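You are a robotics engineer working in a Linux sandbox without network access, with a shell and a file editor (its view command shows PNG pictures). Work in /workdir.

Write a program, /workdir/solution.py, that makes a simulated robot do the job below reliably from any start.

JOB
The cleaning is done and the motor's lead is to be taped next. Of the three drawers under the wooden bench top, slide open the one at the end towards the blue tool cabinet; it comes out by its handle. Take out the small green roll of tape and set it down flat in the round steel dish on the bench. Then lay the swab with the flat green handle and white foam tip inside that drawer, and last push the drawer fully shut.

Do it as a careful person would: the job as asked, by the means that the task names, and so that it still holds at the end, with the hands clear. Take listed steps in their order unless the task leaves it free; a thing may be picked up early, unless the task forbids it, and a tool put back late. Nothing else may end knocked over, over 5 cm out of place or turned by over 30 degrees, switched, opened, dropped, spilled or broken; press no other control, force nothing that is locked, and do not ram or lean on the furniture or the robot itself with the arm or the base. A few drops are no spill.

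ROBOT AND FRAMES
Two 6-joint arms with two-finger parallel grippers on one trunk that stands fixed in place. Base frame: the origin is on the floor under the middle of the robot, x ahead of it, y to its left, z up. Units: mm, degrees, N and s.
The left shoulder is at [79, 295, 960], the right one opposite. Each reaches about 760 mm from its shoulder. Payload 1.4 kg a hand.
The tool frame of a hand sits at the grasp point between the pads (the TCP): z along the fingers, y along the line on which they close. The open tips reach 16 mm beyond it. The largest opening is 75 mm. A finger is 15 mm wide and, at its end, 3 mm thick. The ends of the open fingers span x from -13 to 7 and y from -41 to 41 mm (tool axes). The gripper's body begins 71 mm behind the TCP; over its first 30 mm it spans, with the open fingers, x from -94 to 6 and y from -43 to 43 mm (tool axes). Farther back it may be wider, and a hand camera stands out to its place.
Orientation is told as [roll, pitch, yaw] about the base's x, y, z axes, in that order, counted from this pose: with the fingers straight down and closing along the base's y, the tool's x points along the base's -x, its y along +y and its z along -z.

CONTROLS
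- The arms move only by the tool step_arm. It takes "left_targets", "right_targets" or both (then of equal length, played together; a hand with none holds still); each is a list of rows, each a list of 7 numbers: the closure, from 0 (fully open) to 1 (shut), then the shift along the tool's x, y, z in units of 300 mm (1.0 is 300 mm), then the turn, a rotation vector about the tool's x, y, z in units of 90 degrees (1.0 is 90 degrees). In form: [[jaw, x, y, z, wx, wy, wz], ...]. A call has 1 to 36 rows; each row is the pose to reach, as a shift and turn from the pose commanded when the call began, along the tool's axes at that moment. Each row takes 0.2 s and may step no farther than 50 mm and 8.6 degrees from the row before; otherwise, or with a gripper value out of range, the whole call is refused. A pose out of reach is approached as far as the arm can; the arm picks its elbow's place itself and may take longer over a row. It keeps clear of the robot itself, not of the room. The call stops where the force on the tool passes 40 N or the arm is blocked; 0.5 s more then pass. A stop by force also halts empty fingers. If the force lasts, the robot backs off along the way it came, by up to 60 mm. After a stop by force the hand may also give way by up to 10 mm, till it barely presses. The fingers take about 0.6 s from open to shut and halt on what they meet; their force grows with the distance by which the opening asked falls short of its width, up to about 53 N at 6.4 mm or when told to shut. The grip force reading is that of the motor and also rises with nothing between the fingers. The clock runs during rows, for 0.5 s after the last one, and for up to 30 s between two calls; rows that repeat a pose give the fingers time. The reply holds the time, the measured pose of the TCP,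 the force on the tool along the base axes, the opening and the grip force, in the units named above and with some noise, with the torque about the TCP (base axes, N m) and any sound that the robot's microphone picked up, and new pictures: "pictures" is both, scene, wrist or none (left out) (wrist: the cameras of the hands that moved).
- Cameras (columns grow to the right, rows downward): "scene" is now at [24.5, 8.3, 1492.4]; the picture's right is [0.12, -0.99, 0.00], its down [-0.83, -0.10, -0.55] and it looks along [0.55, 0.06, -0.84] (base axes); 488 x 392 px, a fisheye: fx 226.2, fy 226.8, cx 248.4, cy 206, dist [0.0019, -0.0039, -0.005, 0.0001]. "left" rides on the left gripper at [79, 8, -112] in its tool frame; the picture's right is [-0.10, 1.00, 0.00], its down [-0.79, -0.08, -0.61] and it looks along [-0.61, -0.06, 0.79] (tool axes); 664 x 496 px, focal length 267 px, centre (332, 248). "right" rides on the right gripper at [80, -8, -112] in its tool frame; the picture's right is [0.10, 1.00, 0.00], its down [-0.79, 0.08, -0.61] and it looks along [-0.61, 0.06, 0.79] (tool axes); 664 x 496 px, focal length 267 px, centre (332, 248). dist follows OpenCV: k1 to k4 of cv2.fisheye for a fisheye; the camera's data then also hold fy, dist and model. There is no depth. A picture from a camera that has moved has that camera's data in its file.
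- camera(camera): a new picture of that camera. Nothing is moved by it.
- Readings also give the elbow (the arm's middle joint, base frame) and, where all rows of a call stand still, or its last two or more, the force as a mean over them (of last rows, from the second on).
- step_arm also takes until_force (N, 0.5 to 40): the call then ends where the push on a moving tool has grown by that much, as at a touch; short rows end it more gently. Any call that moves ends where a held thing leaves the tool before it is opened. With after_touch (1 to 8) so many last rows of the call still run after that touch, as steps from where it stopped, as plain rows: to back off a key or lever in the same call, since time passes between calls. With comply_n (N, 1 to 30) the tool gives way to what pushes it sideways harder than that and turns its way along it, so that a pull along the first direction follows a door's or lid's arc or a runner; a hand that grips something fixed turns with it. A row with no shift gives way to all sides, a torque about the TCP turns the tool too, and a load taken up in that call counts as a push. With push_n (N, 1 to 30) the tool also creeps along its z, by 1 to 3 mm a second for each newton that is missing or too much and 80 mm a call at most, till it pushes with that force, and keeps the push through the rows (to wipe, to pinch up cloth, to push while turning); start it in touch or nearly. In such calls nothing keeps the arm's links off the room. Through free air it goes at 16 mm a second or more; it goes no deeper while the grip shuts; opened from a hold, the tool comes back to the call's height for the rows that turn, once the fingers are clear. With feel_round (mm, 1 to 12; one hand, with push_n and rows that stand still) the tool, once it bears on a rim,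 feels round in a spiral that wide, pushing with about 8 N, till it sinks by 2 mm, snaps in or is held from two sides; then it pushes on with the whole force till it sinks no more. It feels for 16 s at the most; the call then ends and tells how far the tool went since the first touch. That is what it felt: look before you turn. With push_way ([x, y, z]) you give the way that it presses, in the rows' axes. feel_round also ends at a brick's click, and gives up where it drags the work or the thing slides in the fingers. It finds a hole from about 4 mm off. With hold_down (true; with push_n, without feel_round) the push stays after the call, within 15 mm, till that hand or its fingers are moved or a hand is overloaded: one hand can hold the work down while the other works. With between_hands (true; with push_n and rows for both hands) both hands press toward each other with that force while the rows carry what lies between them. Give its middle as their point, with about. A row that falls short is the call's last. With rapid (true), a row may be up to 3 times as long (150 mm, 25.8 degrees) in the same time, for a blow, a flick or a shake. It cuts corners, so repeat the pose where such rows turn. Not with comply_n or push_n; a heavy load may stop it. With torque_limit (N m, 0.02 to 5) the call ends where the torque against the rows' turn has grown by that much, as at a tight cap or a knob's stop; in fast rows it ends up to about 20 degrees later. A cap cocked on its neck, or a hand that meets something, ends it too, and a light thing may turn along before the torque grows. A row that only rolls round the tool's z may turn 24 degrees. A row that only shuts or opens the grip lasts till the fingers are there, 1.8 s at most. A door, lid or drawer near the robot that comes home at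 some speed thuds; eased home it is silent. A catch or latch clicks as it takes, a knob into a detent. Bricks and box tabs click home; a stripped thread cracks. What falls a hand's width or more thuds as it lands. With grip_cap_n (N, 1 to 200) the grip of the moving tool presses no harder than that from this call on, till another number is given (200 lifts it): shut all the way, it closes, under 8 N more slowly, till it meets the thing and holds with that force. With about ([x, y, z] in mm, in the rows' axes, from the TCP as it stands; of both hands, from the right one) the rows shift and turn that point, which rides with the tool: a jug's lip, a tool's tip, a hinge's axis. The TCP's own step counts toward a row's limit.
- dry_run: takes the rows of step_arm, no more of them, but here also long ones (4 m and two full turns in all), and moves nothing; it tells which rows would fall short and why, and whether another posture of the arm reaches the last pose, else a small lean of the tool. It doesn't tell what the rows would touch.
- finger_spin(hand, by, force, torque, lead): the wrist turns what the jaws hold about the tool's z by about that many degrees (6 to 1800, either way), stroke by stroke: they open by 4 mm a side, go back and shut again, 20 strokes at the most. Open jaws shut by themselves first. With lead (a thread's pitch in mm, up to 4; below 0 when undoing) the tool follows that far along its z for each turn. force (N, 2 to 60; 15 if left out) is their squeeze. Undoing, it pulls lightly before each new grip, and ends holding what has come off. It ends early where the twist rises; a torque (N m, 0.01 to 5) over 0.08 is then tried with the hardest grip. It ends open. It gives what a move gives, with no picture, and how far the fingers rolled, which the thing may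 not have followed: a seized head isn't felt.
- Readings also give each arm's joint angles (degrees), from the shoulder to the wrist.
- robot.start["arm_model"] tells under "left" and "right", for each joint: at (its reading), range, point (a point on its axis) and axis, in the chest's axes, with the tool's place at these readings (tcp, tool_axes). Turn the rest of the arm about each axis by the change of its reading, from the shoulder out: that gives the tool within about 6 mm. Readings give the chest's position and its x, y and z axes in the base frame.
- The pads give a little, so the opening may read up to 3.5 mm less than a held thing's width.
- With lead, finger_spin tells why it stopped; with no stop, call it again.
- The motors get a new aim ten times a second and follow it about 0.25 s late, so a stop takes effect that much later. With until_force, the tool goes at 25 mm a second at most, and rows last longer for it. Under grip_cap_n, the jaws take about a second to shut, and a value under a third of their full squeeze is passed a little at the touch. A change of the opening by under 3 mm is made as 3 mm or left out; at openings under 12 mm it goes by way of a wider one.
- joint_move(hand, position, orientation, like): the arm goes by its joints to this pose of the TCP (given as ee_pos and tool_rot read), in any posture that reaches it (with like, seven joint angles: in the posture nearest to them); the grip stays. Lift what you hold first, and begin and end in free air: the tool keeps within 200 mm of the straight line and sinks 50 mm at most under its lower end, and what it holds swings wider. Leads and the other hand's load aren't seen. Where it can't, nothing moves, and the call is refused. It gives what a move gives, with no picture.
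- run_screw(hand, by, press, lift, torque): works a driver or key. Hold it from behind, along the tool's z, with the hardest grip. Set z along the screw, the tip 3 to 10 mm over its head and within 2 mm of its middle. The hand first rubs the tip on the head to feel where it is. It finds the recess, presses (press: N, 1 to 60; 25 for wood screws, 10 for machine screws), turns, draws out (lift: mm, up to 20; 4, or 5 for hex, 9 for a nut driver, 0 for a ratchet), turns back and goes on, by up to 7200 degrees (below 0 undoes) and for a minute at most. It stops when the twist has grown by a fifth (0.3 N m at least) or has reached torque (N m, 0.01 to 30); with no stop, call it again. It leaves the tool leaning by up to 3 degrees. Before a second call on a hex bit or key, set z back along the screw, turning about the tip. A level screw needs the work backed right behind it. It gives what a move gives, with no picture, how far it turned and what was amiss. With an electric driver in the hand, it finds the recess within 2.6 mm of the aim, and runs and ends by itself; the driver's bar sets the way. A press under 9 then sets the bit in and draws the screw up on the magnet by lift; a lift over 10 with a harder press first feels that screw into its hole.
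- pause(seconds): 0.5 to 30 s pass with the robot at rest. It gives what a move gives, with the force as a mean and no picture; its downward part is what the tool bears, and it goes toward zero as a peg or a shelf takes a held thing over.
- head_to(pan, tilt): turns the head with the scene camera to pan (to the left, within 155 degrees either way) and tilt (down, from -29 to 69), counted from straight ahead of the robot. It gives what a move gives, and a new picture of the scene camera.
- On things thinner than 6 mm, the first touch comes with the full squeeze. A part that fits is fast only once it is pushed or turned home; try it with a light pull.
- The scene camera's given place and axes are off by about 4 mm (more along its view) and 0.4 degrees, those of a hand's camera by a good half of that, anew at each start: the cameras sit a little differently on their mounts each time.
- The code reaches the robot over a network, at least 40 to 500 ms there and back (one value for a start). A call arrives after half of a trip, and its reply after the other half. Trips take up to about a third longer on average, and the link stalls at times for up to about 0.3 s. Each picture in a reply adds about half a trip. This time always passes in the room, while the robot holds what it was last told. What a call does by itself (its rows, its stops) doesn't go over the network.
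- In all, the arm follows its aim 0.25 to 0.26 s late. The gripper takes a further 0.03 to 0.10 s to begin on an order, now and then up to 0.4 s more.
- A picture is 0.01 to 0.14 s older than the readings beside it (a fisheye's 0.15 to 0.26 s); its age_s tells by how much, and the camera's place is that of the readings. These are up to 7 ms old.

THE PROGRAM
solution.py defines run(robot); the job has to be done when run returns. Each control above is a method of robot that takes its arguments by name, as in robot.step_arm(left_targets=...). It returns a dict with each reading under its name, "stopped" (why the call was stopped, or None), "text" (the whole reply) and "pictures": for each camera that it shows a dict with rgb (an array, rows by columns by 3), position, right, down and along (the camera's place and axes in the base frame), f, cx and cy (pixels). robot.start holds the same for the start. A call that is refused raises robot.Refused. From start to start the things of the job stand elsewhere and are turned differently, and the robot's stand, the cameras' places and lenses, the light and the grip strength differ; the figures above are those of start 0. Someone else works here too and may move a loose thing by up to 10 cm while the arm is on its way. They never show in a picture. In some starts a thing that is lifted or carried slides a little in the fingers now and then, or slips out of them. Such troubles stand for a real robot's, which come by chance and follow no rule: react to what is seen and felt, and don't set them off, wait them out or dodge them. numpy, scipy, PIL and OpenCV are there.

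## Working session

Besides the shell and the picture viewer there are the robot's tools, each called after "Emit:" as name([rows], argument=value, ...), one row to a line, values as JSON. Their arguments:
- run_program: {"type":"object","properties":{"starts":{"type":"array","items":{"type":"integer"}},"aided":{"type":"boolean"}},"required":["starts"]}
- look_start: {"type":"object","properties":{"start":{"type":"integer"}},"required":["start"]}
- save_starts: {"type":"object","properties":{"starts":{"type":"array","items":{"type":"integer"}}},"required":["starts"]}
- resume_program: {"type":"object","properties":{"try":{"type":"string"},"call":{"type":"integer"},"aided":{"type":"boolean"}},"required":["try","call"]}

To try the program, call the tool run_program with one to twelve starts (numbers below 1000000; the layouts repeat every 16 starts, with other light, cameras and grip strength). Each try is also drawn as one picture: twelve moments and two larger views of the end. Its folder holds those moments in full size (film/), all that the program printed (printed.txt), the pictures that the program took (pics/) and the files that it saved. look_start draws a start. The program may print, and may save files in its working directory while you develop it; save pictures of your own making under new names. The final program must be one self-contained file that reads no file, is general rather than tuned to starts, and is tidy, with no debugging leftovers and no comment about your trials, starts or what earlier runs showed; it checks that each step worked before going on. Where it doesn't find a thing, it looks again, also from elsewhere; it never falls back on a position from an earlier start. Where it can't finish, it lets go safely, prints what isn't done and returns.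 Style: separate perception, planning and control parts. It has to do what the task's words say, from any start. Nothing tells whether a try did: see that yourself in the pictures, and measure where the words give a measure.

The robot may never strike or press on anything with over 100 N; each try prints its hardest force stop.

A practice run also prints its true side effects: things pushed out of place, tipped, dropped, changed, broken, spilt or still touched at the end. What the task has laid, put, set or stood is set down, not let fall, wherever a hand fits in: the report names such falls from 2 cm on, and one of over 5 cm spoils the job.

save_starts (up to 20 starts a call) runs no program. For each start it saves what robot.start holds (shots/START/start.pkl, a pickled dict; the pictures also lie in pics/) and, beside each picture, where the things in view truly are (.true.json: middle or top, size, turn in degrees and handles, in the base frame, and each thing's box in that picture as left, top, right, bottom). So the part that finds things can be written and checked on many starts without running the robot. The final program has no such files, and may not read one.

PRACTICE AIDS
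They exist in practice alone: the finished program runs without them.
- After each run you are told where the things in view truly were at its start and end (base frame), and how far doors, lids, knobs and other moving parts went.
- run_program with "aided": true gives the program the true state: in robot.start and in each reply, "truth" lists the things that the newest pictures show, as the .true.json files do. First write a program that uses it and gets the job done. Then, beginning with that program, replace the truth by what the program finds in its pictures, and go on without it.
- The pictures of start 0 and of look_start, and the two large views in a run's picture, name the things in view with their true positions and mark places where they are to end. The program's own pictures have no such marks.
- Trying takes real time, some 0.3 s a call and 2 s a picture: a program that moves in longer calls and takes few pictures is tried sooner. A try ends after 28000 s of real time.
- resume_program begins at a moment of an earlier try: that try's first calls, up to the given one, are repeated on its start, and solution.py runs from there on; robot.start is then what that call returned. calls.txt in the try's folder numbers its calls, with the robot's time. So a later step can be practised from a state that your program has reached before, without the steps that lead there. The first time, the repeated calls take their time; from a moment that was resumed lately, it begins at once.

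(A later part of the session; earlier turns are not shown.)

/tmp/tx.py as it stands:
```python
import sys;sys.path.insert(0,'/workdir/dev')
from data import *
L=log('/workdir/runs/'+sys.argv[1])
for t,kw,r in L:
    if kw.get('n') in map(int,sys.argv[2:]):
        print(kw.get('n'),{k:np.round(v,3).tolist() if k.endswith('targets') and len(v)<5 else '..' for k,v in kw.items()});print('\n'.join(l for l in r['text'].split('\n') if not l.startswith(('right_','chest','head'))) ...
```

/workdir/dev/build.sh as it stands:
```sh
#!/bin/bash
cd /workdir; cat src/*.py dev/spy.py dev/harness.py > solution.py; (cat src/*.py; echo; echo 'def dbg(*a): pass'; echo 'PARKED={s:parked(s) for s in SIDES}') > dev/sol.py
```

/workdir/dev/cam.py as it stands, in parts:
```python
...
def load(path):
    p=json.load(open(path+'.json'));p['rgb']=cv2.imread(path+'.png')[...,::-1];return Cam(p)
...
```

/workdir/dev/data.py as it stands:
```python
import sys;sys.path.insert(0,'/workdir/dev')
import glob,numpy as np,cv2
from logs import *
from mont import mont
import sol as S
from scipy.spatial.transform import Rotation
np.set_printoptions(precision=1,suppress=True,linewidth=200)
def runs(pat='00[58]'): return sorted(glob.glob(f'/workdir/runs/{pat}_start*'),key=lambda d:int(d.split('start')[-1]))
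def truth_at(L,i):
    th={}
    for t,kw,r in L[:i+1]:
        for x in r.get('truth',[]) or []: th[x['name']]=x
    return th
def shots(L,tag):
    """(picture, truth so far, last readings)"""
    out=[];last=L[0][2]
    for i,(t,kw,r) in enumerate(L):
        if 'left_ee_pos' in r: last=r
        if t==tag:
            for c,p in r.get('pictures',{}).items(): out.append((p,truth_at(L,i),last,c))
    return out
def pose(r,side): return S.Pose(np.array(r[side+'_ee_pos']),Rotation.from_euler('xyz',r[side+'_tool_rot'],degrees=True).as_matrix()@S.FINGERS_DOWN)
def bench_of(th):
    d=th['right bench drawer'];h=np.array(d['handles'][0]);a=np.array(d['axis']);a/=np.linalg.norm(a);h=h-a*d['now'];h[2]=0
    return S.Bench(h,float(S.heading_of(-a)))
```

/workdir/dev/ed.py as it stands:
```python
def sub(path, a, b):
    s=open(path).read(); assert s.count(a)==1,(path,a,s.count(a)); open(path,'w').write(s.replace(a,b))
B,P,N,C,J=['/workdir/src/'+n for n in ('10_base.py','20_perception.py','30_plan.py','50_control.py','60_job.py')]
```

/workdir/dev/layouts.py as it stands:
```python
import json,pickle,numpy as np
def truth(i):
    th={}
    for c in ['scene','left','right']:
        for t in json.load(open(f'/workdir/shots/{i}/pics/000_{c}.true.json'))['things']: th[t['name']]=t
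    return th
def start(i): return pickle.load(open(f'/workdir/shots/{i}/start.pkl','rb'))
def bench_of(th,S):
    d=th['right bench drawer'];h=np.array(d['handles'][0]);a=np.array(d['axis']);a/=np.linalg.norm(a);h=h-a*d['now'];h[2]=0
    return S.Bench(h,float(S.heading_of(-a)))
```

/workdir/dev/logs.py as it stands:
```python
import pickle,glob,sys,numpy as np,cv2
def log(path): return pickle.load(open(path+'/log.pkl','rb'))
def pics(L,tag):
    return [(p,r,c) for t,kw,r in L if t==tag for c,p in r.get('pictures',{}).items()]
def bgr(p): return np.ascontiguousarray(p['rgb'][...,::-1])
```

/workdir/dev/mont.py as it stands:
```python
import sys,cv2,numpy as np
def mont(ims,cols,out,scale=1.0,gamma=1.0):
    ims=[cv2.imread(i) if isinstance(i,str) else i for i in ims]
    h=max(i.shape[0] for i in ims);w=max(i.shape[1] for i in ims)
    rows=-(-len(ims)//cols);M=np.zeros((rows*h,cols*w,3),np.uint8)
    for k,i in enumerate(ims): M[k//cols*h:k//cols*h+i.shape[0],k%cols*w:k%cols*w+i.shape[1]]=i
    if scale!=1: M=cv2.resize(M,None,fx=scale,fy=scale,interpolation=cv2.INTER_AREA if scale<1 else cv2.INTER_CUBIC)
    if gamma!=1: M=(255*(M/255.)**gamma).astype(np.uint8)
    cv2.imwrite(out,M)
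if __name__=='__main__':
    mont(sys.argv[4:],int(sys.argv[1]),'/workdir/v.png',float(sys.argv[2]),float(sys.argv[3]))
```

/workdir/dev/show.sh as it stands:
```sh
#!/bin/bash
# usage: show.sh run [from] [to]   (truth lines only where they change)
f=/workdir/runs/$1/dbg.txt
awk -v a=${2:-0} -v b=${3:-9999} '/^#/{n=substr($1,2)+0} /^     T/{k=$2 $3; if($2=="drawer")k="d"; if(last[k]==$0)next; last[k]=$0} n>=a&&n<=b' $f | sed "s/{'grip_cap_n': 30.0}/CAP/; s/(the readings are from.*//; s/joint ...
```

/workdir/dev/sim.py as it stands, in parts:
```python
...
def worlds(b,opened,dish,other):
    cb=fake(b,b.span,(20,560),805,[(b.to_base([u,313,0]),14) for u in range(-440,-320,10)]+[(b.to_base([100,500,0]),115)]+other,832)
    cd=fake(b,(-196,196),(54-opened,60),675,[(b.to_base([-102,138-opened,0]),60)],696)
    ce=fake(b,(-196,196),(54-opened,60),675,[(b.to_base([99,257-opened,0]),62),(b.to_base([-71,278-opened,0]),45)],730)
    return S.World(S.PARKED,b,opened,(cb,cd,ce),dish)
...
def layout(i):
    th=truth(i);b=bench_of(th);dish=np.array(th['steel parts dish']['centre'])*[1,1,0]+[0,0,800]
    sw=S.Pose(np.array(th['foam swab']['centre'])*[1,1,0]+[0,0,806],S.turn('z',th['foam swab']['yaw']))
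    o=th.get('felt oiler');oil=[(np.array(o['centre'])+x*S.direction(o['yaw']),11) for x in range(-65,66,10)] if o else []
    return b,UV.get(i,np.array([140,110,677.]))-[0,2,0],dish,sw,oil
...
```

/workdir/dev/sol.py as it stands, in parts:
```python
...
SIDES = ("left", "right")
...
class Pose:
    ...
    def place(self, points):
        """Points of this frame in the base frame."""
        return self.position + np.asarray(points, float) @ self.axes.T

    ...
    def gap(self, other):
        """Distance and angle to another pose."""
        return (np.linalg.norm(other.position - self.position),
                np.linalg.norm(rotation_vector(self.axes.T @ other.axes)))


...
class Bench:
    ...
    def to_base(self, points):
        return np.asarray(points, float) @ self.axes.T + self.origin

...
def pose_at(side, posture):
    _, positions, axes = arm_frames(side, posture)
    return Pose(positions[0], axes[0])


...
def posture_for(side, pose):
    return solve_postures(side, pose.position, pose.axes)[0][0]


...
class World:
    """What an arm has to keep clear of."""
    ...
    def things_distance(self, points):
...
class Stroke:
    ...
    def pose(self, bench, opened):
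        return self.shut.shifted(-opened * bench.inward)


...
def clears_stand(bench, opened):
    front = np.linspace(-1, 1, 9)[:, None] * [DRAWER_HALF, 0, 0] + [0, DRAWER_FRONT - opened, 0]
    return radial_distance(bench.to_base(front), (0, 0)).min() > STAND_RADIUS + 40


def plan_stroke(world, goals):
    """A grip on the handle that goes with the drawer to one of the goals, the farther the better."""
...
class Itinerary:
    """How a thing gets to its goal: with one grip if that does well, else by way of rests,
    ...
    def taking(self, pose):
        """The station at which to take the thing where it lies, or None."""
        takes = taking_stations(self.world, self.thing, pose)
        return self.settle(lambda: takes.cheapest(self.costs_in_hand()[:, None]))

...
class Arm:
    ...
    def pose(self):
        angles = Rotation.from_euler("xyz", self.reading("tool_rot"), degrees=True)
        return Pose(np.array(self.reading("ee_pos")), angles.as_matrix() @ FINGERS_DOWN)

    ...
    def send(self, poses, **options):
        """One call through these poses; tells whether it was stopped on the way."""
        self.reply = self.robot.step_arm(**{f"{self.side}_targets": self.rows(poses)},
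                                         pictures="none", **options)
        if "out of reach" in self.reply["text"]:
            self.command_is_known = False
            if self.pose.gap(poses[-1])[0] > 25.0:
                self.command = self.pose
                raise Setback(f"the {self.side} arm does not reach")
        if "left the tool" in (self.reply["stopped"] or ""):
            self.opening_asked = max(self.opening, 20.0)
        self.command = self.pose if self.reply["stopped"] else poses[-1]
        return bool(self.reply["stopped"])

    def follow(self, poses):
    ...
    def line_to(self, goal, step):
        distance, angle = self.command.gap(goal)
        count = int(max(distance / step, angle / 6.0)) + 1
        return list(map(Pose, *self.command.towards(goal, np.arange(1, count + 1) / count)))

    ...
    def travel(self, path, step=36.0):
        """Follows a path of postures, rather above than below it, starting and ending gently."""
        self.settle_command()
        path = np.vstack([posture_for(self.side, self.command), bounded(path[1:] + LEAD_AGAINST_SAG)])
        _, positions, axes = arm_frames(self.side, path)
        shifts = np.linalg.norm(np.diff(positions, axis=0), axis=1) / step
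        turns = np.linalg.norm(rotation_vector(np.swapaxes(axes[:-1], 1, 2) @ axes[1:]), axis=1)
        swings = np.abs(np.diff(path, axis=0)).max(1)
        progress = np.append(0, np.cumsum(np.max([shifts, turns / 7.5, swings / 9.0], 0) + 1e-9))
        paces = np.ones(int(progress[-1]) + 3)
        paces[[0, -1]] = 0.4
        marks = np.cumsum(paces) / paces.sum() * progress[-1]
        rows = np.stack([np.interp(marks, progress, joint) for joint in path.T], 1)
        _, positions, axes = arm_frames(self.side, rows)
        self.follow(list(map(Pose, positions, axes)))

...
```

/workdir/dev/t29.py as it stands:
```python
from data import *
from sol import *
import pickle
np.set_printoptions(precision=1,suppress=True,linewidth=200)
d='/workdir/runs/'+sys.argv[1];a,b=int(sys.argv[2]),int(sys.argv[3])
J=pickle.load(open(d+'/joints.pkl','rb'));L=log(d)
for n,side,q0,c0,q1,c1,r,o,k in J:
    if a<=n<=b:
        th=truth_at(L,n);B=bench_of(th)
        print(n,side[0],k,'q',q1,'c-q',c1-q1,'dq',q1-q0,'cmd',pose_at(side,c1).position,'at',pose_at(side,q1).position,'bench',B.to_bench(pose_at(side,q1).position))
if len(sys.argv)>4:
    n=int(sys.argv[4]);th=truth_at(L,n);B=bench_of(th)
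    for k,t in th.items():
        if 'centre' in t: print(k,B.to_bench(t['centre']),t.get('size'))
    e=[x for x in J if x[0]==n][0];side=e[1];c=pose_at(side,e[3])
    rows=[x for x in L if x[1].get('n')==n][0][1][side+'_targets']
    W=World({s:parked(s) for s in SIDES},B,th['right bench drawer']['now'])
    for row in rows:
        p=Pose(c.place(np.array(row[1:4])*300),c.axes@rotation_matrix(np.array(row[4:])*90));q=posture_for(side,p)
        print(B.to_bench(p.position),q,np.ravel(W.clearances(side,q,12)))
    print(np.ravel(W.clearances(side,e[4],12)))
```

```bash
cd /workdir/dev; cat > t40.py <<'EOF'
from data import *
from sol import *
import pickle,os
np.set_printoptions(precision=1,suppress=True,linewidth=200)
rows=[]
for d in sorted(glob.glob('/workdir/runs/02[246]_start*')+glob.glob('/workdir/runs/019_start*')):
    if not os.path.exists(d+'/joints.pkl'): continue
    L=log(d);J={x[0]:x for x in pickle.load(open(d+'/joints.pkl','rb'))}
    seq=[]
    for t,kw,r in L:
        if t not in('step_arm','pause'): continue
        tp=[x for x in r.get('truth',[]) or [] if x['name']=='insulating tape']
        for sd in SIDES:
            if tp and 55<r[sd+'_opening']<64 and r[sd+'_finger_force']>15:
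                p=pose(r,sd);seq.append((kw['n'],t,sd,p,np.array(tp[0]['centre'])-p.position))
    for i,(n,t,sd,p,off) in enumerate(seq):
        if t!='step_arm' or n not in J: continue
        near=[o for m,tt,s,q,o in seq if s==sd and np.linalg.norm(q.position-p.position)<90 and abs(m-n)<14 and m!=n]
        if len(near)<4: continue
        _,_,q0,c0,q1,c1,stop,o,k=J[n]
        rows.append((d[-12:],n,k,off[2]-np.median(near,0)[2],c1-c0,q1,pose_at(sd,c1).position-pose_at(sd,c0).position))
dev=np.array([r[3] for r in rows]);print(len(dev),np.percentile(np.abs(dev),[50,75,90,95,99,100]))
for r in sorted(rows,key=lambda r:-abs(r[3]))[:45]: print(r[0],r[1],'rows',r[2],'dev',round(r[3]),'dc',r[4][:4],'q',r[5][1:4],'dp',r[6])
EOF
OMP_NUM_THREADS=1 python3 t40.py
```

```text
551 [ 0.6  1.1  1.7  3.4 19.5 38.6]
022_start129 42 rows 22 dev -39 dc [ -4.   37.7 -95.9   6.5] q [61.9 36.6 33.8] dp [ 334.3 -200.9  144.1]
026_start209 49 rows 4 dev 36 dc [  0.4 -11.6   9.7   4.4] q [59.1 40.6 33.8] dp [-26.8  16.6  50.4]
026_start209 47 rows 3 dev -29 dc [-0.7  9.3 -9.9 -5. ] q [69.  30.2 27.2] dp [ 30.2 -20.5 -21.6]
/019_start18 46 rows 3 dev 22 dc [ 0.   6.7 -8.1  2.4] q [77.7 20.3 45.7] dp [  4.2   1.9 -25.3]
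s/019_start3 78 rows 2 dev 20 dc [ -0.7  -9.1  22.9 -18.6] q [52.9 57.3 30.1] dp [ -2.8  -6.6 -15.5]
/019_start18 47 rows 2 dev -20 dc [ 0.5 -2.9  8.2 -6.6] q [71.5 31.  35.3] dp [-0.7  7.9 -8. ]
026_start209 44 rows 22 dev -19 dc [ -6.4  37.3 -96.4   9. ] q [60.8 39.2 33.5] dp [ 329.5 -212.7  148.8]
026_start209 48 rows 1 dev -17 dc [0.4 0.7 2.  0.6] q [71.6 29.9 29.5] dp [ -6.7   7.6 -24.5]
022_start143 91 rows 4 dev -15 dc [ -0.8  13.8 -16.8   2.5] q [73.8 30.1 17.9] dp [ 25.6   0.2 -43.4]
s/019_start3 76 rows 23 dev -14 dc [ 57.   -2.4 -23.3  24.5] q [60.1 36.5 46.7] dp [202.6 559.2 122.2]
026_start215 82 rows 2 dev 12 dc [-0.6  0.6 -3.5  1.4] q [91.5 20.3 69. ] dp [10.  -1.5  9.2]
022_start130 49 rows 1 dev -11 dc [ 0.6 -2.2  4.9 -4.6] q [71.8 31.1 35.9] dp [2.2 7.2 2.1]
026_start215 78 rows 1 dev -9 dc [-0.  -1.9  2.  -1.4] q [85.8 26.8 62.6] dp [5.3 2.3 8. ]
026_start215 64 rows 5 dev 9 dc [-0.3 10.7 -6.1 -3.8] q [83.8 25.1 71.5] dp [  6.7   0.2 -67.7]
026_start215 71 rows 2 dev 6 dc [ 0.  -0.5 -2.6  1.6] q [89.5 22.1 69.3] dp [ 7.6  3.5 14.9]
026_start215 77 rows 1 dev 6 dc [ 0.   0.9 -3.1  1.3] q [90.5 21.  68.9] dp [5.7 2.1 4.8]
026_start215 72 rows 1 dev -6 dc [ 0.  -0.9  2.5 -2.3] q [85.5 27.3 63.6] dp [ 1.3  0.6 -3.3]
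026_start215 70 rows 1 dev -6 dc [ 0.6 -0.1  1.5 -1.4] q [84.8 28.6 63.4] dp [-2.6  4.4 -5.8]
022_start130 52 rows 2 dev 6 dc [-0.6  1.5 -0.6 -0. ] q [74.5 28.6 37.5] dp [  1.   -6.4 -12.6]
019_start103 78 rows 1 dev -5 dc [-0.6 -0.9  2.  -2.2] q [84.3 29.2 63. ] dp [ 5.8 -3.7 -1.1]
026_start215 93 rows 2 dev 4 dc [ 0.3 -2.5 -0.7  1. ] q [88.9 24.  67.6] dp [ 9.7  7.6 24.1]
026_start215 83 rows 1 dev -4 dc [ 0.6 -0.5  1.8 -1.9] q [87.6 24.  63.4] dp [ 1.3  3.2 -3.1]
026_start215 61 rows 4 dev 4 dc [ 0.  -8.9  6.5  3.1] q [80.4 36.1 51.2] dp [-4.3 -1.2 50.8]
026_start215 89 rows 2 dev -4 dc [-0.  -2.   1.8 -1.9] q [87.5 24.7 65.6] dp [8.  3.3 8.6]
026_start215 88 rows 2 dev 4 dc [-0.   2.  -1.6  1.9] q [90.1 21.3 68.6] dp [-8.9 -3.7 -9.4]
022_start130 53 rows 1 dev -3 dc [ 0.6 -1.4  2.4 -1.7] q [72.  33.3 33.1] dp [-2.6  7.8  3.6]
026_start215 86 rows 2 dev 3 dc [-0.6  2.3 -2.9 -0. ] q [89.6 22.1 67.7] dp [ 4.9 -5.  -8.3]
/019_start18 49 rows 1 dev -3 dc [-0.  -0.5  3.  -4.8] q [74.5 27.6 37.7] dp [ 7.9  3.3 -3.9]
026_start215 69 rows 1 dev 3 dc [-0.6  1.  -2.2 -0.3] q [87.9 24.1 67.8] dp [ 8.1 -1.2 -0.6]
019_start136 62 rows 18 dev -3 dc [-50.6  15.8 -60.7  48. ] q [58.1 35.7 82.7] dp [ 249.3 -325.1  131.9]
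022_start129 45 rows 3 dev -3 dc [-1.   5.8 -3.  -8.8] q [67.8 34.9 25.9] dp [ 26.  -20.9 -19.9]
024_start129 52 rows 1 dev -3 dc [-0.  -1.4  1.5 -0.3] q [61.6 50.2 11.5] dp [-1.8  1.8  6.8]
022_start134 78 rows 3 dev -3 dc [ 0.  -4.9 -4.7  9.1] q [ 13.7 118.5  23.3] dp [ 2.6  2.2 42.3]
022_start134 79 rows 3 dev -3 dc [-1.  -5.  -3.   8.1] q [  8.6 115.9  31. ] dp [ 0.6 -9.8 36.3]
022_start131 56 rows 1 dev 2 dc [ 0.   0.7  0.6 -0.9] q [55.4 63.9 20.1] dp [-1.5 -0.7 -9.1]
024_start152 102 rows 2 dev 2 dc [ 0.6  0.8  0.2 -0.6] q [67.5 53.4 -4. ] dp [-1.8  6.5 -8.3]
026_start215 87 rows 1 dev -2 dc [-0.  -1.7  2.1 -0.7] q [87.1 25.8 64.3] dp [ 1.  -0.2  5.5]
s/019_start3 84 rows 1 dev -2 dc [ 0.6 -0.5 -1.5  0.8] q [51.9 59.6 29.7] dp [ 2.9  5.3 12.5]
019_start136 68 rows 1 dev 2 dc [-0.6 -0.1 -0.   0.3] q [58.5 54.2 66.7] dp [-1.  -5.8  0.6]
019_start136 69 rows 1 dev 2 dc [ 0.6  0.3  0.3 -0.8] q [58.5 54.2 66.6] dp [ 1.4  5.1 -3.3]
/019_start18 48 rows 1 dev -2 dc [-0.6  3.1 -6.8  5.7] q [73.2 29.6 39.2] dp [-1.5 -8.5 -1.4]
026_start215 66 rows 2 dev -2 dc [-0.6  1.6 -2.9 -0.6] q [85.9 25.7 65.7] dp [10.9 -2.5 -2.4]
022_start131 55 rows 2 dev 2 dc [-0.6  0.9  1.  -1.8] q [55.1 63.5 21.7] dp [  0.4  -6.5 -12.3]
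022_start167 63 rows 2 dev -2 dc [-0.6 -1.5 -0.   0. ] q [73.6 50.9 27.7] dp [ 8.5 -1.  14.4]
019_start107 52 rows 2 dev 2 dc [-0.6  1.1  0.5 -0.8] q [56.9 59.  68.1] dp [ -1.3  -3.9 -10.3]
```

```bash
cd /workdir/dev; python3 - <<'EOF'
from ed import *
sub(C,'''        distance, angle = self.command.gap(goal)
        count = int(max(distance / step, angle / 6.0)) + 1
''','''        """Rows on the straight way; shoulder and elbow turn slowly, or a stretched arm would swing."""
        distance, angle = self.command.gap(goal)
        bend = np.abs(posture_for(self.side, goal) - posture_for(self.side, self.command))[1:3].max()
        count = int(max(distance / step, angle / 6.0, bend / 1.5)) + 1
''')
sub(C,'''        paces = np.ones(int(progress[-1]) + 3)
        paces[[0, -1]] = 0.4
''','''        paces = np.r_[0.4, 0.8, np.ones(max(int(progress[-1]) - 2, 0)), 0.8, 0.6, 0.4, 0.25, 0.1]
''')
sub(C,'''        self.command = self.pose if self.reply["stopped"] else poses[-1]
        return bool(self.reply["stopped"])
''','''        if self.reply["stopped"]:
            self.command, self.command_is_known = self.pose, False
            return True
        self.command = poses[-1]
        return False
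''')
EOF
./build.sh; cat sim.py; ls -d ../runs/02[2456]_start* | sed 's/.*runs.//' | awk -Fstart '{print $2%16, $0}' | sort -n | awk '{a[$1]=a[$1]" "$2} END{for(k in a) print k, a[k]}' | sort -n
```

```text
from data import *
from layouts import truth
from dataclasses import replace
import time,pickle
HEAD=pickle.load(open('/workdir/shots/0/start.pkl','rb'))['pictures']['scene']
def head_axes(pan,tilt):
    R=S.turn('z',pan)@S.turn('y',tilt);return dict(along=R[:,0],right=-R[:,1],down=-R[:,2])
def fake(b,us,vs,z,discs,height):
    top=S.TopView([],b,us,vs,z);m=np.zeros(top.u.shape,bool)
    for c,r in discs: m|=S.radial_distance(top.points,c)<r
    view=S.scene_view(dict(HEAD,**head_axes(S.heading_of(b.to_base([-50.,60,0])),55)),np.zeros(3),S.PARKED);top=S.TopView([view],b,us,vs,z)
    return S.Clutter(top,m,height)
def tape_uv():
    out={}
    for d in runs('01[467]'):
        L=log(d);th=next(truth_at(L,i) for i in range(len(L)) if 'insulating tape' in truth_at(L,i))
        if 'insulating tape' in th:
            b=bench_of(th);out[int(d.split('start')[-1])%16]=b.to_bench(th['insulating tape']['centre'])+[0,th['right bench drawer']['now'],0]
    return out
try: UV=pickle.load(open('/workdir/dev/uv.pkl','rb'))
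except Exception: UV=tape_uv();pickle.dump(UV,open('/workdir/dev/uv.pkl','wb'))
def desc(st):
    q,room=S.solve_postures(st.side,st.tool.position,st.tool.axes)
    return f"{st.side[0]} t{st.tilt:.0f} r{S.radial_distance(st.place,S.SHOULDER[st.side]):.0f} z{st.tool.position[2]:.0f} roll{q[0,5]:.0f} room{room[0]:.0f} hov{st.hover[2]:.0f}/{st.peek[2]:.0f}"
def worlds(b,opened,dish,other):
    cb=fake(b,b.span,(20,560),805,[(b.to_base([u,313,0]),14) for u in range(-440,-320,10)]+[(b.to_base([100,500,0]),115)]+other,832)
    cd=fake(b,(-196,196),(54-opened,60),675,[(b.to_base([-102,138-opened,0]),60)],696)
    ce=fake(b,(-196,196),(54-opened,60),675,[(b.to_base([99,257-opened,0]),62),(b.to_base([-71,278-opened,0]),45)],730)
    return S.World(S.PARKED,b,opened,(cb,cd,ce),dish)
def trial(b,tape,dish,swab,oiler,short=12):
    g=S.plan_stroke(S.World(S.PARKED,b),S.TRAVELS);opened=g.goal-short;out=f"{g.side[0]}{g.goal}"
    for thing in (S.TAPE,S.SWAB):
        P=S.Pose(b.to_base(tape-[0,opened,0]),np.eye(3)) if thing is S.TAPE else swab
        other=oiler+([(swab.place([x,0,0]),12) for x in range(-60,61,10)] if thing is S.TAPE else [])
        t0=time.time();out+=f"\n    {thing.name}:"
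        for k in range(5):
            W=worlds(b,opened,dish,other);I=S.Itinerary(W,thing)
            take=I.taking(P);st=S.plan_access(W,thing,P,take)
            if st: out+=f" (c{take and take.cost} slide {st.side[0]}{st.goal})";P=P.shifted((opened-st.goal+4)*b.inward);opened=st.goal-4;continue
            put=take and I.setting(take.side,take.tilt)
            if not put: out+=f" FAIL take {S.taking_stations(W,thing,P).cost.min():.0f} goal {I.ends[0][0].cost.min():.0f}";break
            a,f,_=W.clearances(take.side,S.posture_for(take.side,take.tool),thing.opening,working=True)
            out+=f" [{desc(take)} a{a[0]:.0f} f{f[0]:.0f} > {desc(put)}] c{take.cost:.0f}"
            if put.is_goal: break
            P=S.Pose(put.place,S.turn('z',S.heading_of(put.tool.axes[:,1])-90))
        out+=f" (g{I.ends[0][0].cost.min():.0f}) {time.time()-t0:.0f}s"
    g=S.plan_stroke(S.World(S.PARKED,b,opened),[0.,opened/2]);out+=f"  shut {g.side[0]}{g.goal}"
    return out
def layout(i):
    th=truth(i);b=bench_of(th);dish=np.array(th['steel parts dish']['centre'])*[1,1,0]+[0,0,800]
    sw=S.Pose(np.array(th['foam swab']['centre'])*[1,1,0]+[0,0,806],S.turn('z',th['foam swab']['yaw']))
    o=th.get('felt oiler');oil=[(np.array(o['centre'])+x*S.direction(o['yaw']),11) for x in range(-65,66,10)] if o else []
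    return b,UV.get(i,np.array([140,110,677.]))-[0,2,0],dish,sw,oil
if __name__=='__main__':
    for i in map(int,sys.argv[1:]): print(i,trial(*layout(i)),flush=True)
0  022_start128 024_start144 025_start208
1  022_start129 024_start129 025_start209 026_start209
2  022_start130 025_start210
3  022_start131 024_start147 025_start211
4  024_start148 025_start212
5  022_start133 024_start133 025_start213
6  022_start134 024_start134 025_start214
7  022_start119 022_start167 024_start119 025_start215 026_start215
8  024_start152 025_start216
9  024_start153 025_start217
10  022_start138 024_start138 025_start218
11  024_start155 025_start219
12  022_start140
14  022_start142
15  022_start143 024_start159
```

```bash
cd /workdir/dev; cp sol.py /tmp/sol_mc.py; cat > mc.py <<'EOF'
"""where on the drawer floor can the tape be taken from?"""
from sim import *
for i in map(int,sys.argv[1:]):
    b,tape,dish,swab,oil=layout(i)
    g=S.plan_stroke(S.World(S.PARKED,b),S.TRAVELS);other=oil+[(swab.place([x,0,0]),12) for x in range(-60,61,10)]
    opens=[g.goal-12]+([324.] if S.clears_stand(b,328.) else [])
    Ws=[worlds(b,o,dish,other) for o in opens];Is=[S.Itinerary(W,S.TAPE) for W in Ws]
    print('layout',i,'tape',tape,'opened',opens)
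    us=np.arange(164,-50,-26.)[::-1]
    print('     ',' '.join(f'{u:4.0f}' for u in us))
    for v in (190,164,138,112,98,86):
        line=''
        for u in us:
            p=b.to_base([u,v-opens[0],677.]);cs=[]
            if Ws[0].things_distance(p[None])[0]<28: line+='    #';continue
            for o,I in zip(opens,Is):
                t=I.taking(S.Pose(b.to_base([u,v-o,677.]),np.eye(3)))
                if t: cs.append(t.cost);break
            line+=(f'{cs[0]:4.0f}'+("'" if o!=opens[0] else ' ') if cs else '   X ')
        print(f'{v:4d}  ',line,flush=True)
EOF
OMP_NUM_THREADS=1 nohup python3 mc.py 0 1 2 3 4 5 6 7 8 9 10 11 12 13 14 15 > /tmp/mc.txt 2>&1 &
```

```text
(no output)
```

Emit:
run_program(starts=[209,215,216,129,18,3,143,220,221,222], aided=true)

```text
start 209: the program ran to its end; ended at 336 s after 125 calls; force stops 1, the hardest at 40 N; side effects: none; picture: runs/027_start209/film.png
truly, at the start (base frame, mm): right bench drawer middle [607.0, 99.0, 691.0], slid to 0.0 (shut 0.0, open 330.0); steel parts dish middle [709.0, 69.0, 813.0], turned -128.0 degrees; foam swab middle [416.0, -4.0, 806.0], turned -179.0 degrees; felt oiler middle [543.0, -133.0, 807.0], turned -132.0 degrees; new belt clip middle [675.0, -273.0, 810.0], turned -135.0 degrees
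truly, at the end (base frame, mm): right bench drawer middle [607.0, 99.0, 691.0], slid to -0.0 (shut 0.0, open 330.0); insulating tape middle [707.0, 71.0, 813.0], turned -75.0 degrees; steel parts dish middle [702.0, 72.0, 813.0], turned -130.0 degrees
truly, parts that move: right bench drawer slides from 0 (shut) to 330 (open) mm: 0 at the start, 0 to 300.8 on the way, -0 at the end; middle bench drawer slides from 0 (shut) to 330 (open) mm: 0 at the start, 0 to 0 on the way, 0 at the end
setback #48: the left arm was stopped on its way
Done: the tape is in the dish, and the swab is in the shut drawer.

start 215: the program ran to its end; ended at 537 s after 206 calls; force stops 0; side effects: none; picture: runs/027_start215/film.png
truly, at the start (base frame, mm): right bench drawer middle [821.0, 183.0, 691.0], slid to 0.0 (shut 0.0, open 330.0); steel parts dish middle [693.0, 356.0, 813.0], turned 142.0 degrees; foam swab middle [574.0, 417.0, 806.0], turned -123.0 degrees; middle bench drawer middle [523.0, 481.0, 691.0], slid to 0.0 (shut 0.0, open 330.0)
truly, at the end (base frame, mm): right bench drawer middle [821.0, 183.0, 691.0], slid to -0.0 (shut 0.0, open 330.0); insulating tape middle [697.0, 356.0, 813.0], turned 170.0 degrees; steel parts dish middle [693.0, 356.0, 813.0], turned 142.0 degrees
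truly, parts that move: right bench drawer slides from 0 (shut) to 330 (open) mm: 0 at the start, 0 to 330 on the way, -0 at the end; middle bench drawer slides from 0 (shut) to 330 (open) mm: 0 at the start, 0 to 0 on the way, 0 at the end; motor pulley turns from 0 (shut) to 360 (open) degrees: -0 at the start, -0 to -0 on the way, -0 at the end; left bench drawer slides from 0 (shut) to 330 (open) mm: 0 at the start, 0 to 0 on the way, 0 at the end; tester power switch turns from -12 (shut) to 12 (open) degrees: -12 at the start, -12 to -12 on the way, -12 at the end; volts dial turns from 0 (shut) to 240 (open) degrees: 0 at the start, 0 to 0 on the way, 0 at the end
Done: the tape is in the dish, and the swab is in the shut drawer.

start 216: the program ran to its end; ended at 524 s after 171 calls; force stops 0; side effects: none; picture: runs/027_start216/film.png
truly, at the start (base frame, mm): right bench drawer middle [678.0, -184.0, 691.0], slid to 0.0 (shut 0.0, open 330.0); steel parts dish middle [775.0, -199.0, 813.0], turned 61.0 degrees; foam swab middle [515.0, -188.0, 806.0], turned -83.0 degrees; felt oiler middle [665.0, -365.0, 807.0], turned -132.0 degrees
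truly, at the end (base frame, mm): right bench drawer middle [678.0, -184.0, 691.0], slid to -0.0 (shut 0.0, open 330.0); insulating tape middle [761.0, -207.0, 813.0], turned -38.0 degrees; steel parts dish middle [775.0, -202.0, 813.0], turned 64.0 degrees
truly, parts that move: right bench drawer slides from 0 (shut) to 330 (open) mm: 0 at the start, 0 to 264.4 on the way, -0 at the end; middle bench drawer slides from 0 (shut) to 330 (open) mm: 0 at the start, 0 to 0 on the way, 0 at the end
setback #89: the tape did not come to rest at its place
Done: the tape is in the dish, and the swab is in the shut drawer.

start 129: the program ran to its end; ended at 365 s after 131 calls; force stops 0; side effects: none; picture: runs/027_start129/film.png
truly, at the start (base frame, mm): right bench drawer middle [607.0, 99.0, 691.0], slid to 0.0 (shut 0.0, open 330.0); steel parts dish middle [709.0, 69.0, 813.0], turned -128.0 degrees; foam swab middle [416.0, -4.0, 806.0], turned -179.0 degrees; felt oiler middle [543.0, -133.0, 807.0], turned -132.0 degrees; new belt clip middle [675.0, -273.0, 810.0], turned -135.0 degrees
truly, at the end (base frame, mm): right bench drawer middle [607.0, 99.0, 691.0], slid to -0.0 (shut 0.0, open 330.0); insulating tape middle [710.0, 66.0, 813.0], turned -47.0 degrees; steel parts dish middle [709.0, 69.0, 813.0], turned -128.0 degrees
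truly, parts that move: right bench drawer slides from 0 (shut) to 330 (open) mm: 0 at the start, 0 to 295.5 on the way, -0 at the end; middle bench drawer slides from 0 (shut) to 330 (open) mm: 0 at the start, 0 to 0 on the way, 0 at the end
setback #71: the swab is not where it was
Done: the tape is in the dish, and the swab is in the shut drawer.

start 18: the program ran to its end; ended at 343 s after 129 calls; force stops 0; side effects: none; picture: runs/027_start18/film.png
truly, at the start (base frame, mm): right bench drawer middle [678.0, -114.0, 691.0], slid to 0.0 (shut 0.0, open 330.0); steel parts dish middle [660.0, -36.0, 813.0], turned -147.0 degrees; foam swab middle [565.0, -174.0, 806.0], turned 41.0 degrees
truly, at the end (base frame, mm): right bench drawer middle [678.0, -114.0, 691.0], slid to -0.0 (shut 0.0, open 330.0); insulating tape middle [653.0, -40.0, 813.0], turned 177.0 degrees; steel parts dish middle [658.0, -37.0, 813.0], turned -147.0 degrees
truly, parts that move: right bench drawer slides from 0 (shut) to 330 (open) mm: 0 at the start, 0 to 303.8 on the way, -0 at the end; middle bench drawer slides from 0 (shut) to 330 (open) mm: 0 at the start, 0 to 0 on the way, 0 at the end
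Done: the tape is in the dish, and the swab is in the shut drawer.

start 3: the program ran to its end; ended at 543 s after 231 calls; force stops 0; side effects: none; picture: runs/027_start3/film.png
truly, at the start (base frame, mm): right bench drawer middle [715.0, 147.0, 691.0], slid to 0.0 (shut 0.0, open 330.0); steel parts dish middle [651.0, 396.0, 813.0], turned -54.0 degrees; foam swab middle [430.0, 235.0, 806.0], turned 114.0 degrees; star screwdriver middle [531.0, 509.0, 813.0], turned 45.0 degrees; middle bench drawer middle [417.0, 445.0, 691.0], slid to 0.0 (shut 0.0, open 330.0); sponge middle [343.0, 767.0, 816.0]; left bench drawer middle [119.0, 743.0, 691.0], slid to 0.0 (shut 0.0, open 330.0); motor lead middle [576.0, 723.0, 803.0]
truly, at the end (base frame, mm): right bench drawer middle [715.0, 147.0, 691.0], slid to -0.0 (shut 0.0, open 330.0); insulating tape middle [659.0, 398.0, 813.0], turned -84.0 degrees; steel parts dish middle [650.0, 396.0, 813.0], turned -54.0 degrees; foam swab middle [753.0, 127.0, 674.0], turned 90.0 degrees; left bench drawer middle [119.0, 743.0, 691.0], slid to 0.0 (shut 0.0, open 330.0)
truly, parts that move: right bench drawer slides from 0 (shut) to 330 (open) mm: 0 at the start, 0 to 323.4 on the way, -0 at the end; middle bench drawer slides from 0 (shut) to 330 (open) mm: 0 at the start, 0 to 0 on the way, 0 at the end; left bench drawer slides from 0 (shut) to 330 (open) mm: 0 at the start, 0 to 0 on the way, 0 at the end; volts dial turns from 0 (shut) to 240 (open) degrees: 0 at the start, 0 to 0 on the way, 0 at the end; motor pulley turns from 0 (shut) to 360 (open) degrees: -0 at the start, -0 to -0 on the way, -0 at the end
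setback #99: the fingers came down beside the tape
Done: the tape is in the dish, and the swab is in the shut drawer.

start 143: the program ran to its end; ended at 443 s after 165 calls; force stops 0; side effects: none; picture: runs/027_start143/film.png
truly, at the start (base frame, mm): right bench drawer middle [607.0, -113.0, 691.0], slid to 0.0 (shut 0.0, open 330.0); steel parts dish middle [758.0, -107.0, 813.0], turned 26.0 degrees; foam swab middle [548.0, -90.0, 806.0], turned -120.0 degrees; felt oiler middle [605.0, -283.0, 807.0], turned -132.0 degrees; new belt clip middle [675.0, -485.0, 810.0], turned -135.0 degrees
truly, at the end (base frame, mm): right bench drawer middle [607.0, -113.0, 691.0], slid to -0.0 (shut 0.0, open 330.0); insulating tape middle [742.0, -113.0, 813.0], turned -22.0 degrees; steel parts dish middle [752.0, -110.0, 813.0], turned 27.0 degrees
truly, parts that move: right bench drawer slides from 0 (shut) to 330 (open) mm: 0 at the start, 0 to 305.3 on the way, -0 at the end; middle bench drawer slides from 0 (shut) to 330 (open) mm: 0 at the start, 0 to 0 on the way, 0 at the end; motor pulley turns from 0 (shut) to 360 (open) degrees: -0 at the start, -0 to -0 on the way, -0 at the end
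setback #61: the tape is not where it was
Done: the tape is in the dish, and the swab is in the shut drawer.

start 220: the program ran to its end; ended at 347 s after 135 calls; force stops 0; side effects: none; picture: runs/027_start220/film.png
truly, at the start (base frame, mm): right bench drawer middle [678.0, -43.0, 691.0], slid to 0.0 (shut 0.0, open 330.0); steel parts dish middle [680.0, -141.0, 813.0], turned 133.0 degrees; foam swab middle [528.0, -110.0, 806.0], turned -138.0 degrees; felt oiler middle [611.0, -276.0, 807.0], turned -132.0 degrees
truly, at the end (base frame, mm): right bench drawer middle [678.0, -43.0, 691.0], slid to -0.0 (shut 0.0, open 330.0); insulating tape middle [682.0, -139.0, 813.0], turned 25.0 degrees; steel parts dish middle [680.0, -141.0, 813.0], turned 133.0 degrees
truly, parts that move: right bench drawer slides from 0 (shut) to 330 (open) mm: 0 at the start, 0 to 300.5 on the way, -0 at the end; middle bench drawer slides from 0 (shut) to 330 (open) mm: 0 at the start, 0 to 0 on the way, 0 at the end
Done: the tape is in the dish, and the swab is in the shut drawer.

start 221: the program ran to its end; ended at 319 s after 121 calls; force stops 0; side effects: none; picture: runs/027_start221/film.png
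truly, at the start (base frame, mm): right bench drawer middle [607.0, -43.0, 691.0], slid to 0.0 (shut 0.0, open 330.0); steel parts dish middle [630.0, -128.0, 813.0], turned 69.0 degrees; foam swab middle [451.0, -119.0, 806.0], turned -101.0 degrees; felt oiler middle [541.0, -276.0, 807.0], turned -132.0 degrees; new belt clip middle [675.0, -414.0, 810.0], turned -135.0 degrees
truly, at the end (base frame, mm): right bench drawer middle [607.0, -43.0, 691.0], slid to 0.0 (shut 0.0, open 330.0); insulating tape middle [631.0, -133.0, 813.0], turned 149.0 degrees; steel parts dish middle [632.0, -131.0, 813.0], turned 70.0 degrees
truly, parts that move: right bench drawer slides from 0 (shut) to 330 (open) mm: 0 at the start, 0 to 303.1 on the way, 0 at the end; middle bench drawer slides from 0 (shut) to 330 (open) mm: 0 at the start, 0 to 0 on the way, 0 at the end
Done: the tape is in the dish, and the swab is in the shut drawer.

start 222: the program ran to its end; ended at 325 s after 121 calls; force stops 0; side effects: none; picture: runs/027_start222/film.png
truly, at the start (base frame, mm): right bench drawer middle [678.0, -113.0, 691.0], slid to 0.0 (shut 0.0, open 330.0); steel parts dish middle [714.0, -151.0, 813.0], turned -31.0 degrees; foam swab middle [540.0, -130.0, 806.0], turned 46.0 degrees; felt oiler middle [645.0, -313.0, 807.0], turned -132.0 degrees
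truly, at the end (base frame, mm): right bench drawer middle [678.0, -113.0, 691.0], slid to 0.0 (shut 0.0, open 330.0); insulating tape middle [719.0, -149.0, 813.0], turned 54.0 degrees; steel parts dish middle [714.0, -151.0, 813.0], turned -31.0 degrees
truly, parts that move: right bench drawer slides from 0 (shut) to 330 (open) mm: 0 at the start, 0 to 284.2 on the way, 0 at the end
Done: the tape is in the dish, and the swab is in the shut drawer.
```

```bash
cd /workdir; dev/show.sh 027_start209 43 52 | cut -c1-170; cd dev; python3 t29.py 027_start209 43 50; python3 /tmp/tx.py 027_start209 44 45 47 48 | grep -E "^[0-9]|joint angles|ee_pos|time"|cut -c1-200; cat /tmp/mc.txt
```

```text
#43 t=101.7 l n=6 p=[335.5 290.1 755.6] F=[0.9 -1.6 -4.1] o=61.3 g=27.6   
     T tape [337.0 306.0 745.0] 60.0 1
PUT left t45.0 h-15 [684.7  76.6 817.6] hov[-16.7   4.5  70. ] peek70 goal=True q=[-20.4  73.7  33.6  27.9   3.8  -3.8]
#44 t=107.5 l n=24 p=[670.4 80.0 911.1] F=[-13.1 4.6 -1.9] o=61.3 g=27.1   
     T tape [664.0 93.0 856.0] -44.0 1
#45 pause t=109.4 [670.6 80.1 912.3] [-11.8 4.0 -3.1] [-122.4 -517.6 1004.1] [0.7 -0.3 0.1]
     T tape [675.0 89.0 882.0] -44.0 4
#46 camera {'camera': 'left'} 
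   fit tape_outline 0.71 0.94 [-0.5 -0.5  0.9 -0.1  0.1  0.1  0.   0.   0. ]
   fit dish_outline 0.7 0.88 [-0.4 -2.  -0.5  1.7 -0.9 -0.7  0.   0.   0. ]
   fit dish_outline 0.74 0.88 [ 0.  -0.1 -0.   0.  -0.  -0.4  0.   0.   0. ]
DISH (array([-3.8 -0.6 14.9]) array([-17.    1.7 164.9])) (array([713.2  57.6 820.8]) array([-1.5 -7.2 -1.8]))
#47 t=115.2 l n=7 p=[702.4 59.4 882.8] F=[-13.1 5.4 -0.7] o=61.3 g=27.2   
     T tape [693.0 77.0 830.0] -46.0 7
#48 t=116.0 l n=1 p=[694.2 63.0 852.5] F=[0.2 0.0 -1.3] o=61.3 g=27.7  stopped in row 1 (left hand): the force on the tool passed its limit at 40 N 
     T tape [689.0 78.0 819.0] -47.0 6
     T dish [702.0 72.0 813.0] -130.0 0
SETBACK the left arm was stopped on its way
#49 t=118.6 l n=9 p=[670.3 81.6 929.6] F=[14.9 -6.5 1.1] o=61.3 g=27.6   
     T tape [677.0 89.0 898.0] -44.0 6
PUT left t50.0 h-45 [686.5  80.3 817. ] hov[-13.3  13.3  70. ] peek66 goal=True q=[-15.   72.9  37.3  23.8 -22.5  20.3]
#50 joint_move
     T tape [675.0 89.0 891.0] -44.0 6
#51 t=122.3 l n=9 p=[673.1 95.9 915.9] F=[-4.8 1.3 -0.2] o=61.3 g=27.9   
     T tape [676.0 96.0 888.0] -74.0 10
#52 pause t=124.2 [673.1 95.9 915.8] [-3.8 -0.9 -0.4] [-122.4 -517.6 1004.1] [-0.2 -1.2 0.3]
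43 l 6 q [ -14.8   25.3  134.3   25.    35.  -106.8] c-q [ 0.1 -0.8 -0.4  0.3 -0.4  0.2] dq [ 0.2 -8.2 -1.2  8.5 -0.4  0.3] cmd [339.7 288.5 759.7] at [335.5 290.1 755.6] bench [  56.9 -140.   755.6]
44 l 24 q [-20.7  61.5  37.5  34.1   4.5  -4.4] c-q [ 0.1  0.8 -1.2  0.6 -0.6  0.5] dq [ -5.8  36.2 -96.8   9.1 -30.5 102.4] cmd [671.4  79.7 909.1] at [670.4  80.  911.1] bench [-31.4 245.4 911.1]
47 l 7 q [-21.3  70.4  30.1  26.4   3.7  -2.3] c-q [-0.2  1.1 -2.3  1.1 -0.5  0.5] dq [-0.6  9.2 -7.6 -7.4 -0.9  2.2] cmd [702.7  55.4 883.2] at [702.4  59.4 882.8] bench [-39.5 282.6 882.8]
48 l 1 q [-21.2  72.7  30.1  28.1   3.4  -2.1] c-q [0. 0. 0. 0. 0. 0.] dq [ 0.1  2.2 -0.   1.7 -0.3  0.2] cmd [694.2  63.  852.5] at [694.2  63.  852.5] bench [-36.2 274.2 852.5]
49 l 9 q [-20.6  58.2  40.9  31.9   4.7  -4.5] c-q [ 0.2  2.4 -3.   2.6  0.1 -0.2] dq [  0.6 -14.5  10.8   3.8   1.3  -2.4] cmd [669.8  84.4 916.9] at [670.3  81.6 929.6] bench [-32.5 244.2 929.6]
44 {'left_targets': '..', 'pictures': '..', 'n': '..'}
time_s: 107.5
left_ee_pos: [670.4, 80.0, 911.1]
left_joint angles: [20.7, 61.3, 0.0, 37.8, 33.9, 94.6, 4.4]
45 {'seconds': '..', 'n': '..'}
time_s: 109.4
left_ee_pos: [670.6, 80.1, 912.3]
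left_joint angles: [20.7, 61.3, 0.0, 37.7, 33.9, 94.6, 4.4]
47 {'left_targets': '..', 'pictures': '..', 'n': '..'}
time_s: 115.2
left_ee_pos: [702.4, 59.4, 882.8]
left_joint angles: [21.3, 70.4, 0.0, 30.1, 26.4, 93.7, 2.3]
48 {'left_targets': [[1.0, 0.002, 0.033, -0.007, -0.015, 0.008, -0.004]], 'pictures': '..', 'n': '..'}
time_s: 116.0
left_ee_pos: [694.2, 63.0, 852.5]
left_joint angles: [21.2, 72.7, 0.0, 30.1, 28.1, 93.4, 2.1]
layout 0 tape [ 55.2 128.1 677. ] opened [298.0, 324.0]
       -44  -18    8   34   60   86  112  138  164
 190       #  15   14   14     #    #    #    #   X 
 164       #    #  14   14   16   40    X    X   76 
 138       #    #  14   14   14   15   19   22   57 
 112       #    #  16   16   16   16   21   77   51'
  98       #  25   26   22   17   33   41'   X    X 
  86       #  38   27   30   38'   X    X    X    X 
layout 1 tape [ 47.4 143.  677. ] opened [298.0, 324.0]
       -44  -18    8   34   60   86  112  138  164
 190       #  38   37   37     #    #    #    #   X 
 164       #    #  40   46   47   50   58   68   48 
 138       #    #  33   38   46   46   46   47   58 
 112       #    #  34   36   44   46   47   54   57 
  98       #  60   49   49   46   51   54   71    X 
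  86       #  87   59   60   63   71   72    X    X 
layout 2 tape [ 62.2 147.9 677. ] opened [278.0, 324.0]
       -44  -18    8   34   60   86  112  138  164
 190       #  21   28   28     #    #    #    #   X 
 164       #    #  19   27   29   33   33   49   38 
 138       #    #  16   21   25   27   27   24   26 
 112       #    #  17   22   28   28   28   32   48 
  98       #  48   35   33   31   31   31   35   69 
  86       #  76   45   46   37   37   37   59    X 
layout 3 tape [ 79.9 124.6 677. ] opened [298.0, 324.0]
       -44  -18    8   34   60   86  112  138  164
 190       #  11   10   13     #    #    #    #   X 
 164       #    #  10   12   25   42   46   48'  52 
 138       #    #  10   11   17   30   32   33   34 
 112       #    #  11   13   21   26   29   29   34 
  98       #  22   24   20   33   35   36   39   48 
  86       #  40   38   43   46   54   74   77    X 
layout 4 tape [ 75. 138. 677.] opened [298.0, 324.0]
       -44  -18    8   34   60   86  112  138  164
 190       #  48   48   48     #    #    #    #   X 
 164       #    #  47   47   49   70    X    X  109 
 138       #    #  47   47   47   47   49   48   90 
 112       #    #  49   49   48   47   51  111   84'
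  98       #  58   56   52   48   63   71'   X    X 
  86       #  73   59   61   69'   X    X    X    X 
layout 5 tape [ 86.3  87.1 677. ] opened [298.0, 324.0]
       -44  -18    8   34   60   86  112  138  164
 190       #  17   24   21     #    #    #    #   X 
 164       #    #  17   20   21   22   22   27   49 
 138       #    #  13   16   19   21   21   27   36 
 112       #    #  14   17   22   21   22   33   41 
  98       #  45   32   30   29   25   30   54    X 
  86       #  70   42   43   36   32   54    X    X 
layout 6 tape [ 33. 102. 677.] opened [298.0, 324.0]
       -44  -18    8   34   60   86  112  138  164
 190       #   5    5    6     #    #    #    #   X 
 164       #    #   4    5    6   10   30   36   26 
 138       #    #   4    4    5    6    7    8   13 
 112       #    #   5    5    5    7    9    9   12 
  98       #  21    8   10   11   14   15   26   27 
  86       #  32   13   14   23   31   40    X    X 
layout 7 tape [103.9 116.1 677. ] opened [298.0, 324.0]
       -44  -18    8   34   60   86  112  138  164
 190       #  19   34   83     #    #    #    #   X 
 164       #    #  26   75   81   98    X    X  110'
 138       #    #  24   72   75   80   77   80   87'
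 112       #    #  27   98  103   99' 110'   X    X 
  98       #  39   53    X    X    X    X    X    X 
  86       #   X    X    X    X    X    X    X    X 
layout 8 tape [114.6 109.7 677. ] opened [258.0, 324.0]
       -44  -18    8   34   60   86  112  138  164
 190       #  64   68   71     #    #    #    #   X 
 164       #    #  56   68   69   74   75   86   88 
 138       #    #  53   65   68   69   69   69   76 
 112       #    #  56   64   70   70   70   71   81 
  98       #  99   69   71   71   74   76   77  102 
  86       # 124'  63   72   85   85   85   94    X 
layout 9 tape [ 29.7 140.8 677. ] opened [298.0, 324.0]
       -44  -18    8   34   60   86  112  138  164
 190       #  53   52   52     #    #    #    #   X 
 164       #    #  53   53   55   76    X    X   80 
 138       #    #  53   53   53   52   52   51   55 
 112       #    #  54   54   54   54   59  108   61'
  98       #  76   76   76   76   84   69'   X    X 
  86       # 126  127  132  120'   X    X    X    X 
layout 10 tape [137.2 135.2 677. ] opened [298.0, 324.0]
       -44  -18    8   34   60   86  112  138  164
 190       #  35   35   35     #    #    #    #   X 
 164       #    #  34   34   36   58    X    X   96 
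 138       #    #  34   34   34   34   37   37   77 
 112       #    #  36   36   35   35   39   98   71'
  98       #  45   44   40   36   51   59'   X    X 
  86       #  60   46   49   57'   X    X    X    X 
layout 11 tape [157.  109.7 677. ] opened [278.0, 324.0]
       -44  -18    8   34   60   86  112  138  164
 190       #  21   27   28     #    #    #    #   X 
 164       #    #  19   26   27   32   33   47   52 
 138       #    #  16   21   25   26   27   31   39 
 112       #    #  17   21   27   27   27   32   48 
  98       #  47   35   33   31   31   31   35   69 
  86       #  76   45   46   37   37   37   58    X 
layout 12 tape [125.9 115.4 677. ] opened [278.0, 324.0]
       -44  -18    8   34   60   86  112  138  164
 190       #  33   33   33     #    #    #    #   X 
 164       #    #  17   31   30   33   28   42   50 
 138       #    #  14   18   23   22   22   27   37 
 112       #    #  15   18   23   26   22   27   42 
  98       #  54   40   31   37   30   26   31   69 
  86       #  74   47   46   50   60   33   61    X 
layout 13 tape [ 78.5 133.1 677. ] opened [298.0, 324.0]
       -44  -18    8   34   60   86  112  138  164
 190       #  12   15   13     #    #    #    #   X 
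 164       #    #  12   12   12   12   13   18   44 
 138       #    #   9    9   11   12   12   19   32 
 112       #    #  11   11   13   13   14   26   37 
  98       #  43   30   27   22   17   23   50    X 
  86       #  65   38   38   29   25   51    X    X 
layout 14 tape [121.6  88.5 677. ] opened [278.0, 324.0]
       -44  -18    8   34   60   86  112  138  164
 190       #  29   35   37     #    #    #    #   X 
 164       #    #  27   34   36   42   43   56   59 
 138       #    #  24   29   33   34   35   40   47 
 112       #    #  25   29   35   35   35   40   55 
  98       #  55   42   40   39   39   39   43   76 
  86       #  83   52   53   45   45   45   66    X 
layout 15 tape [128.7 129.5 677. ] opened [298.0, 324.0]
       -44  -18    8   34   60   86  112  138  164
 190       #  64   66   65     #    #    #    #   X 
 164       #    #  56   65   65   66   67   76   85 
 138       #    #  53   64   65   66   67   66   73 
 112       #    #  55   64   66   66   71   76   79 
  98       #  89   62   61   67   71   79   93    X 
  86       # 109   58   59   63   84   95    X    X 
```

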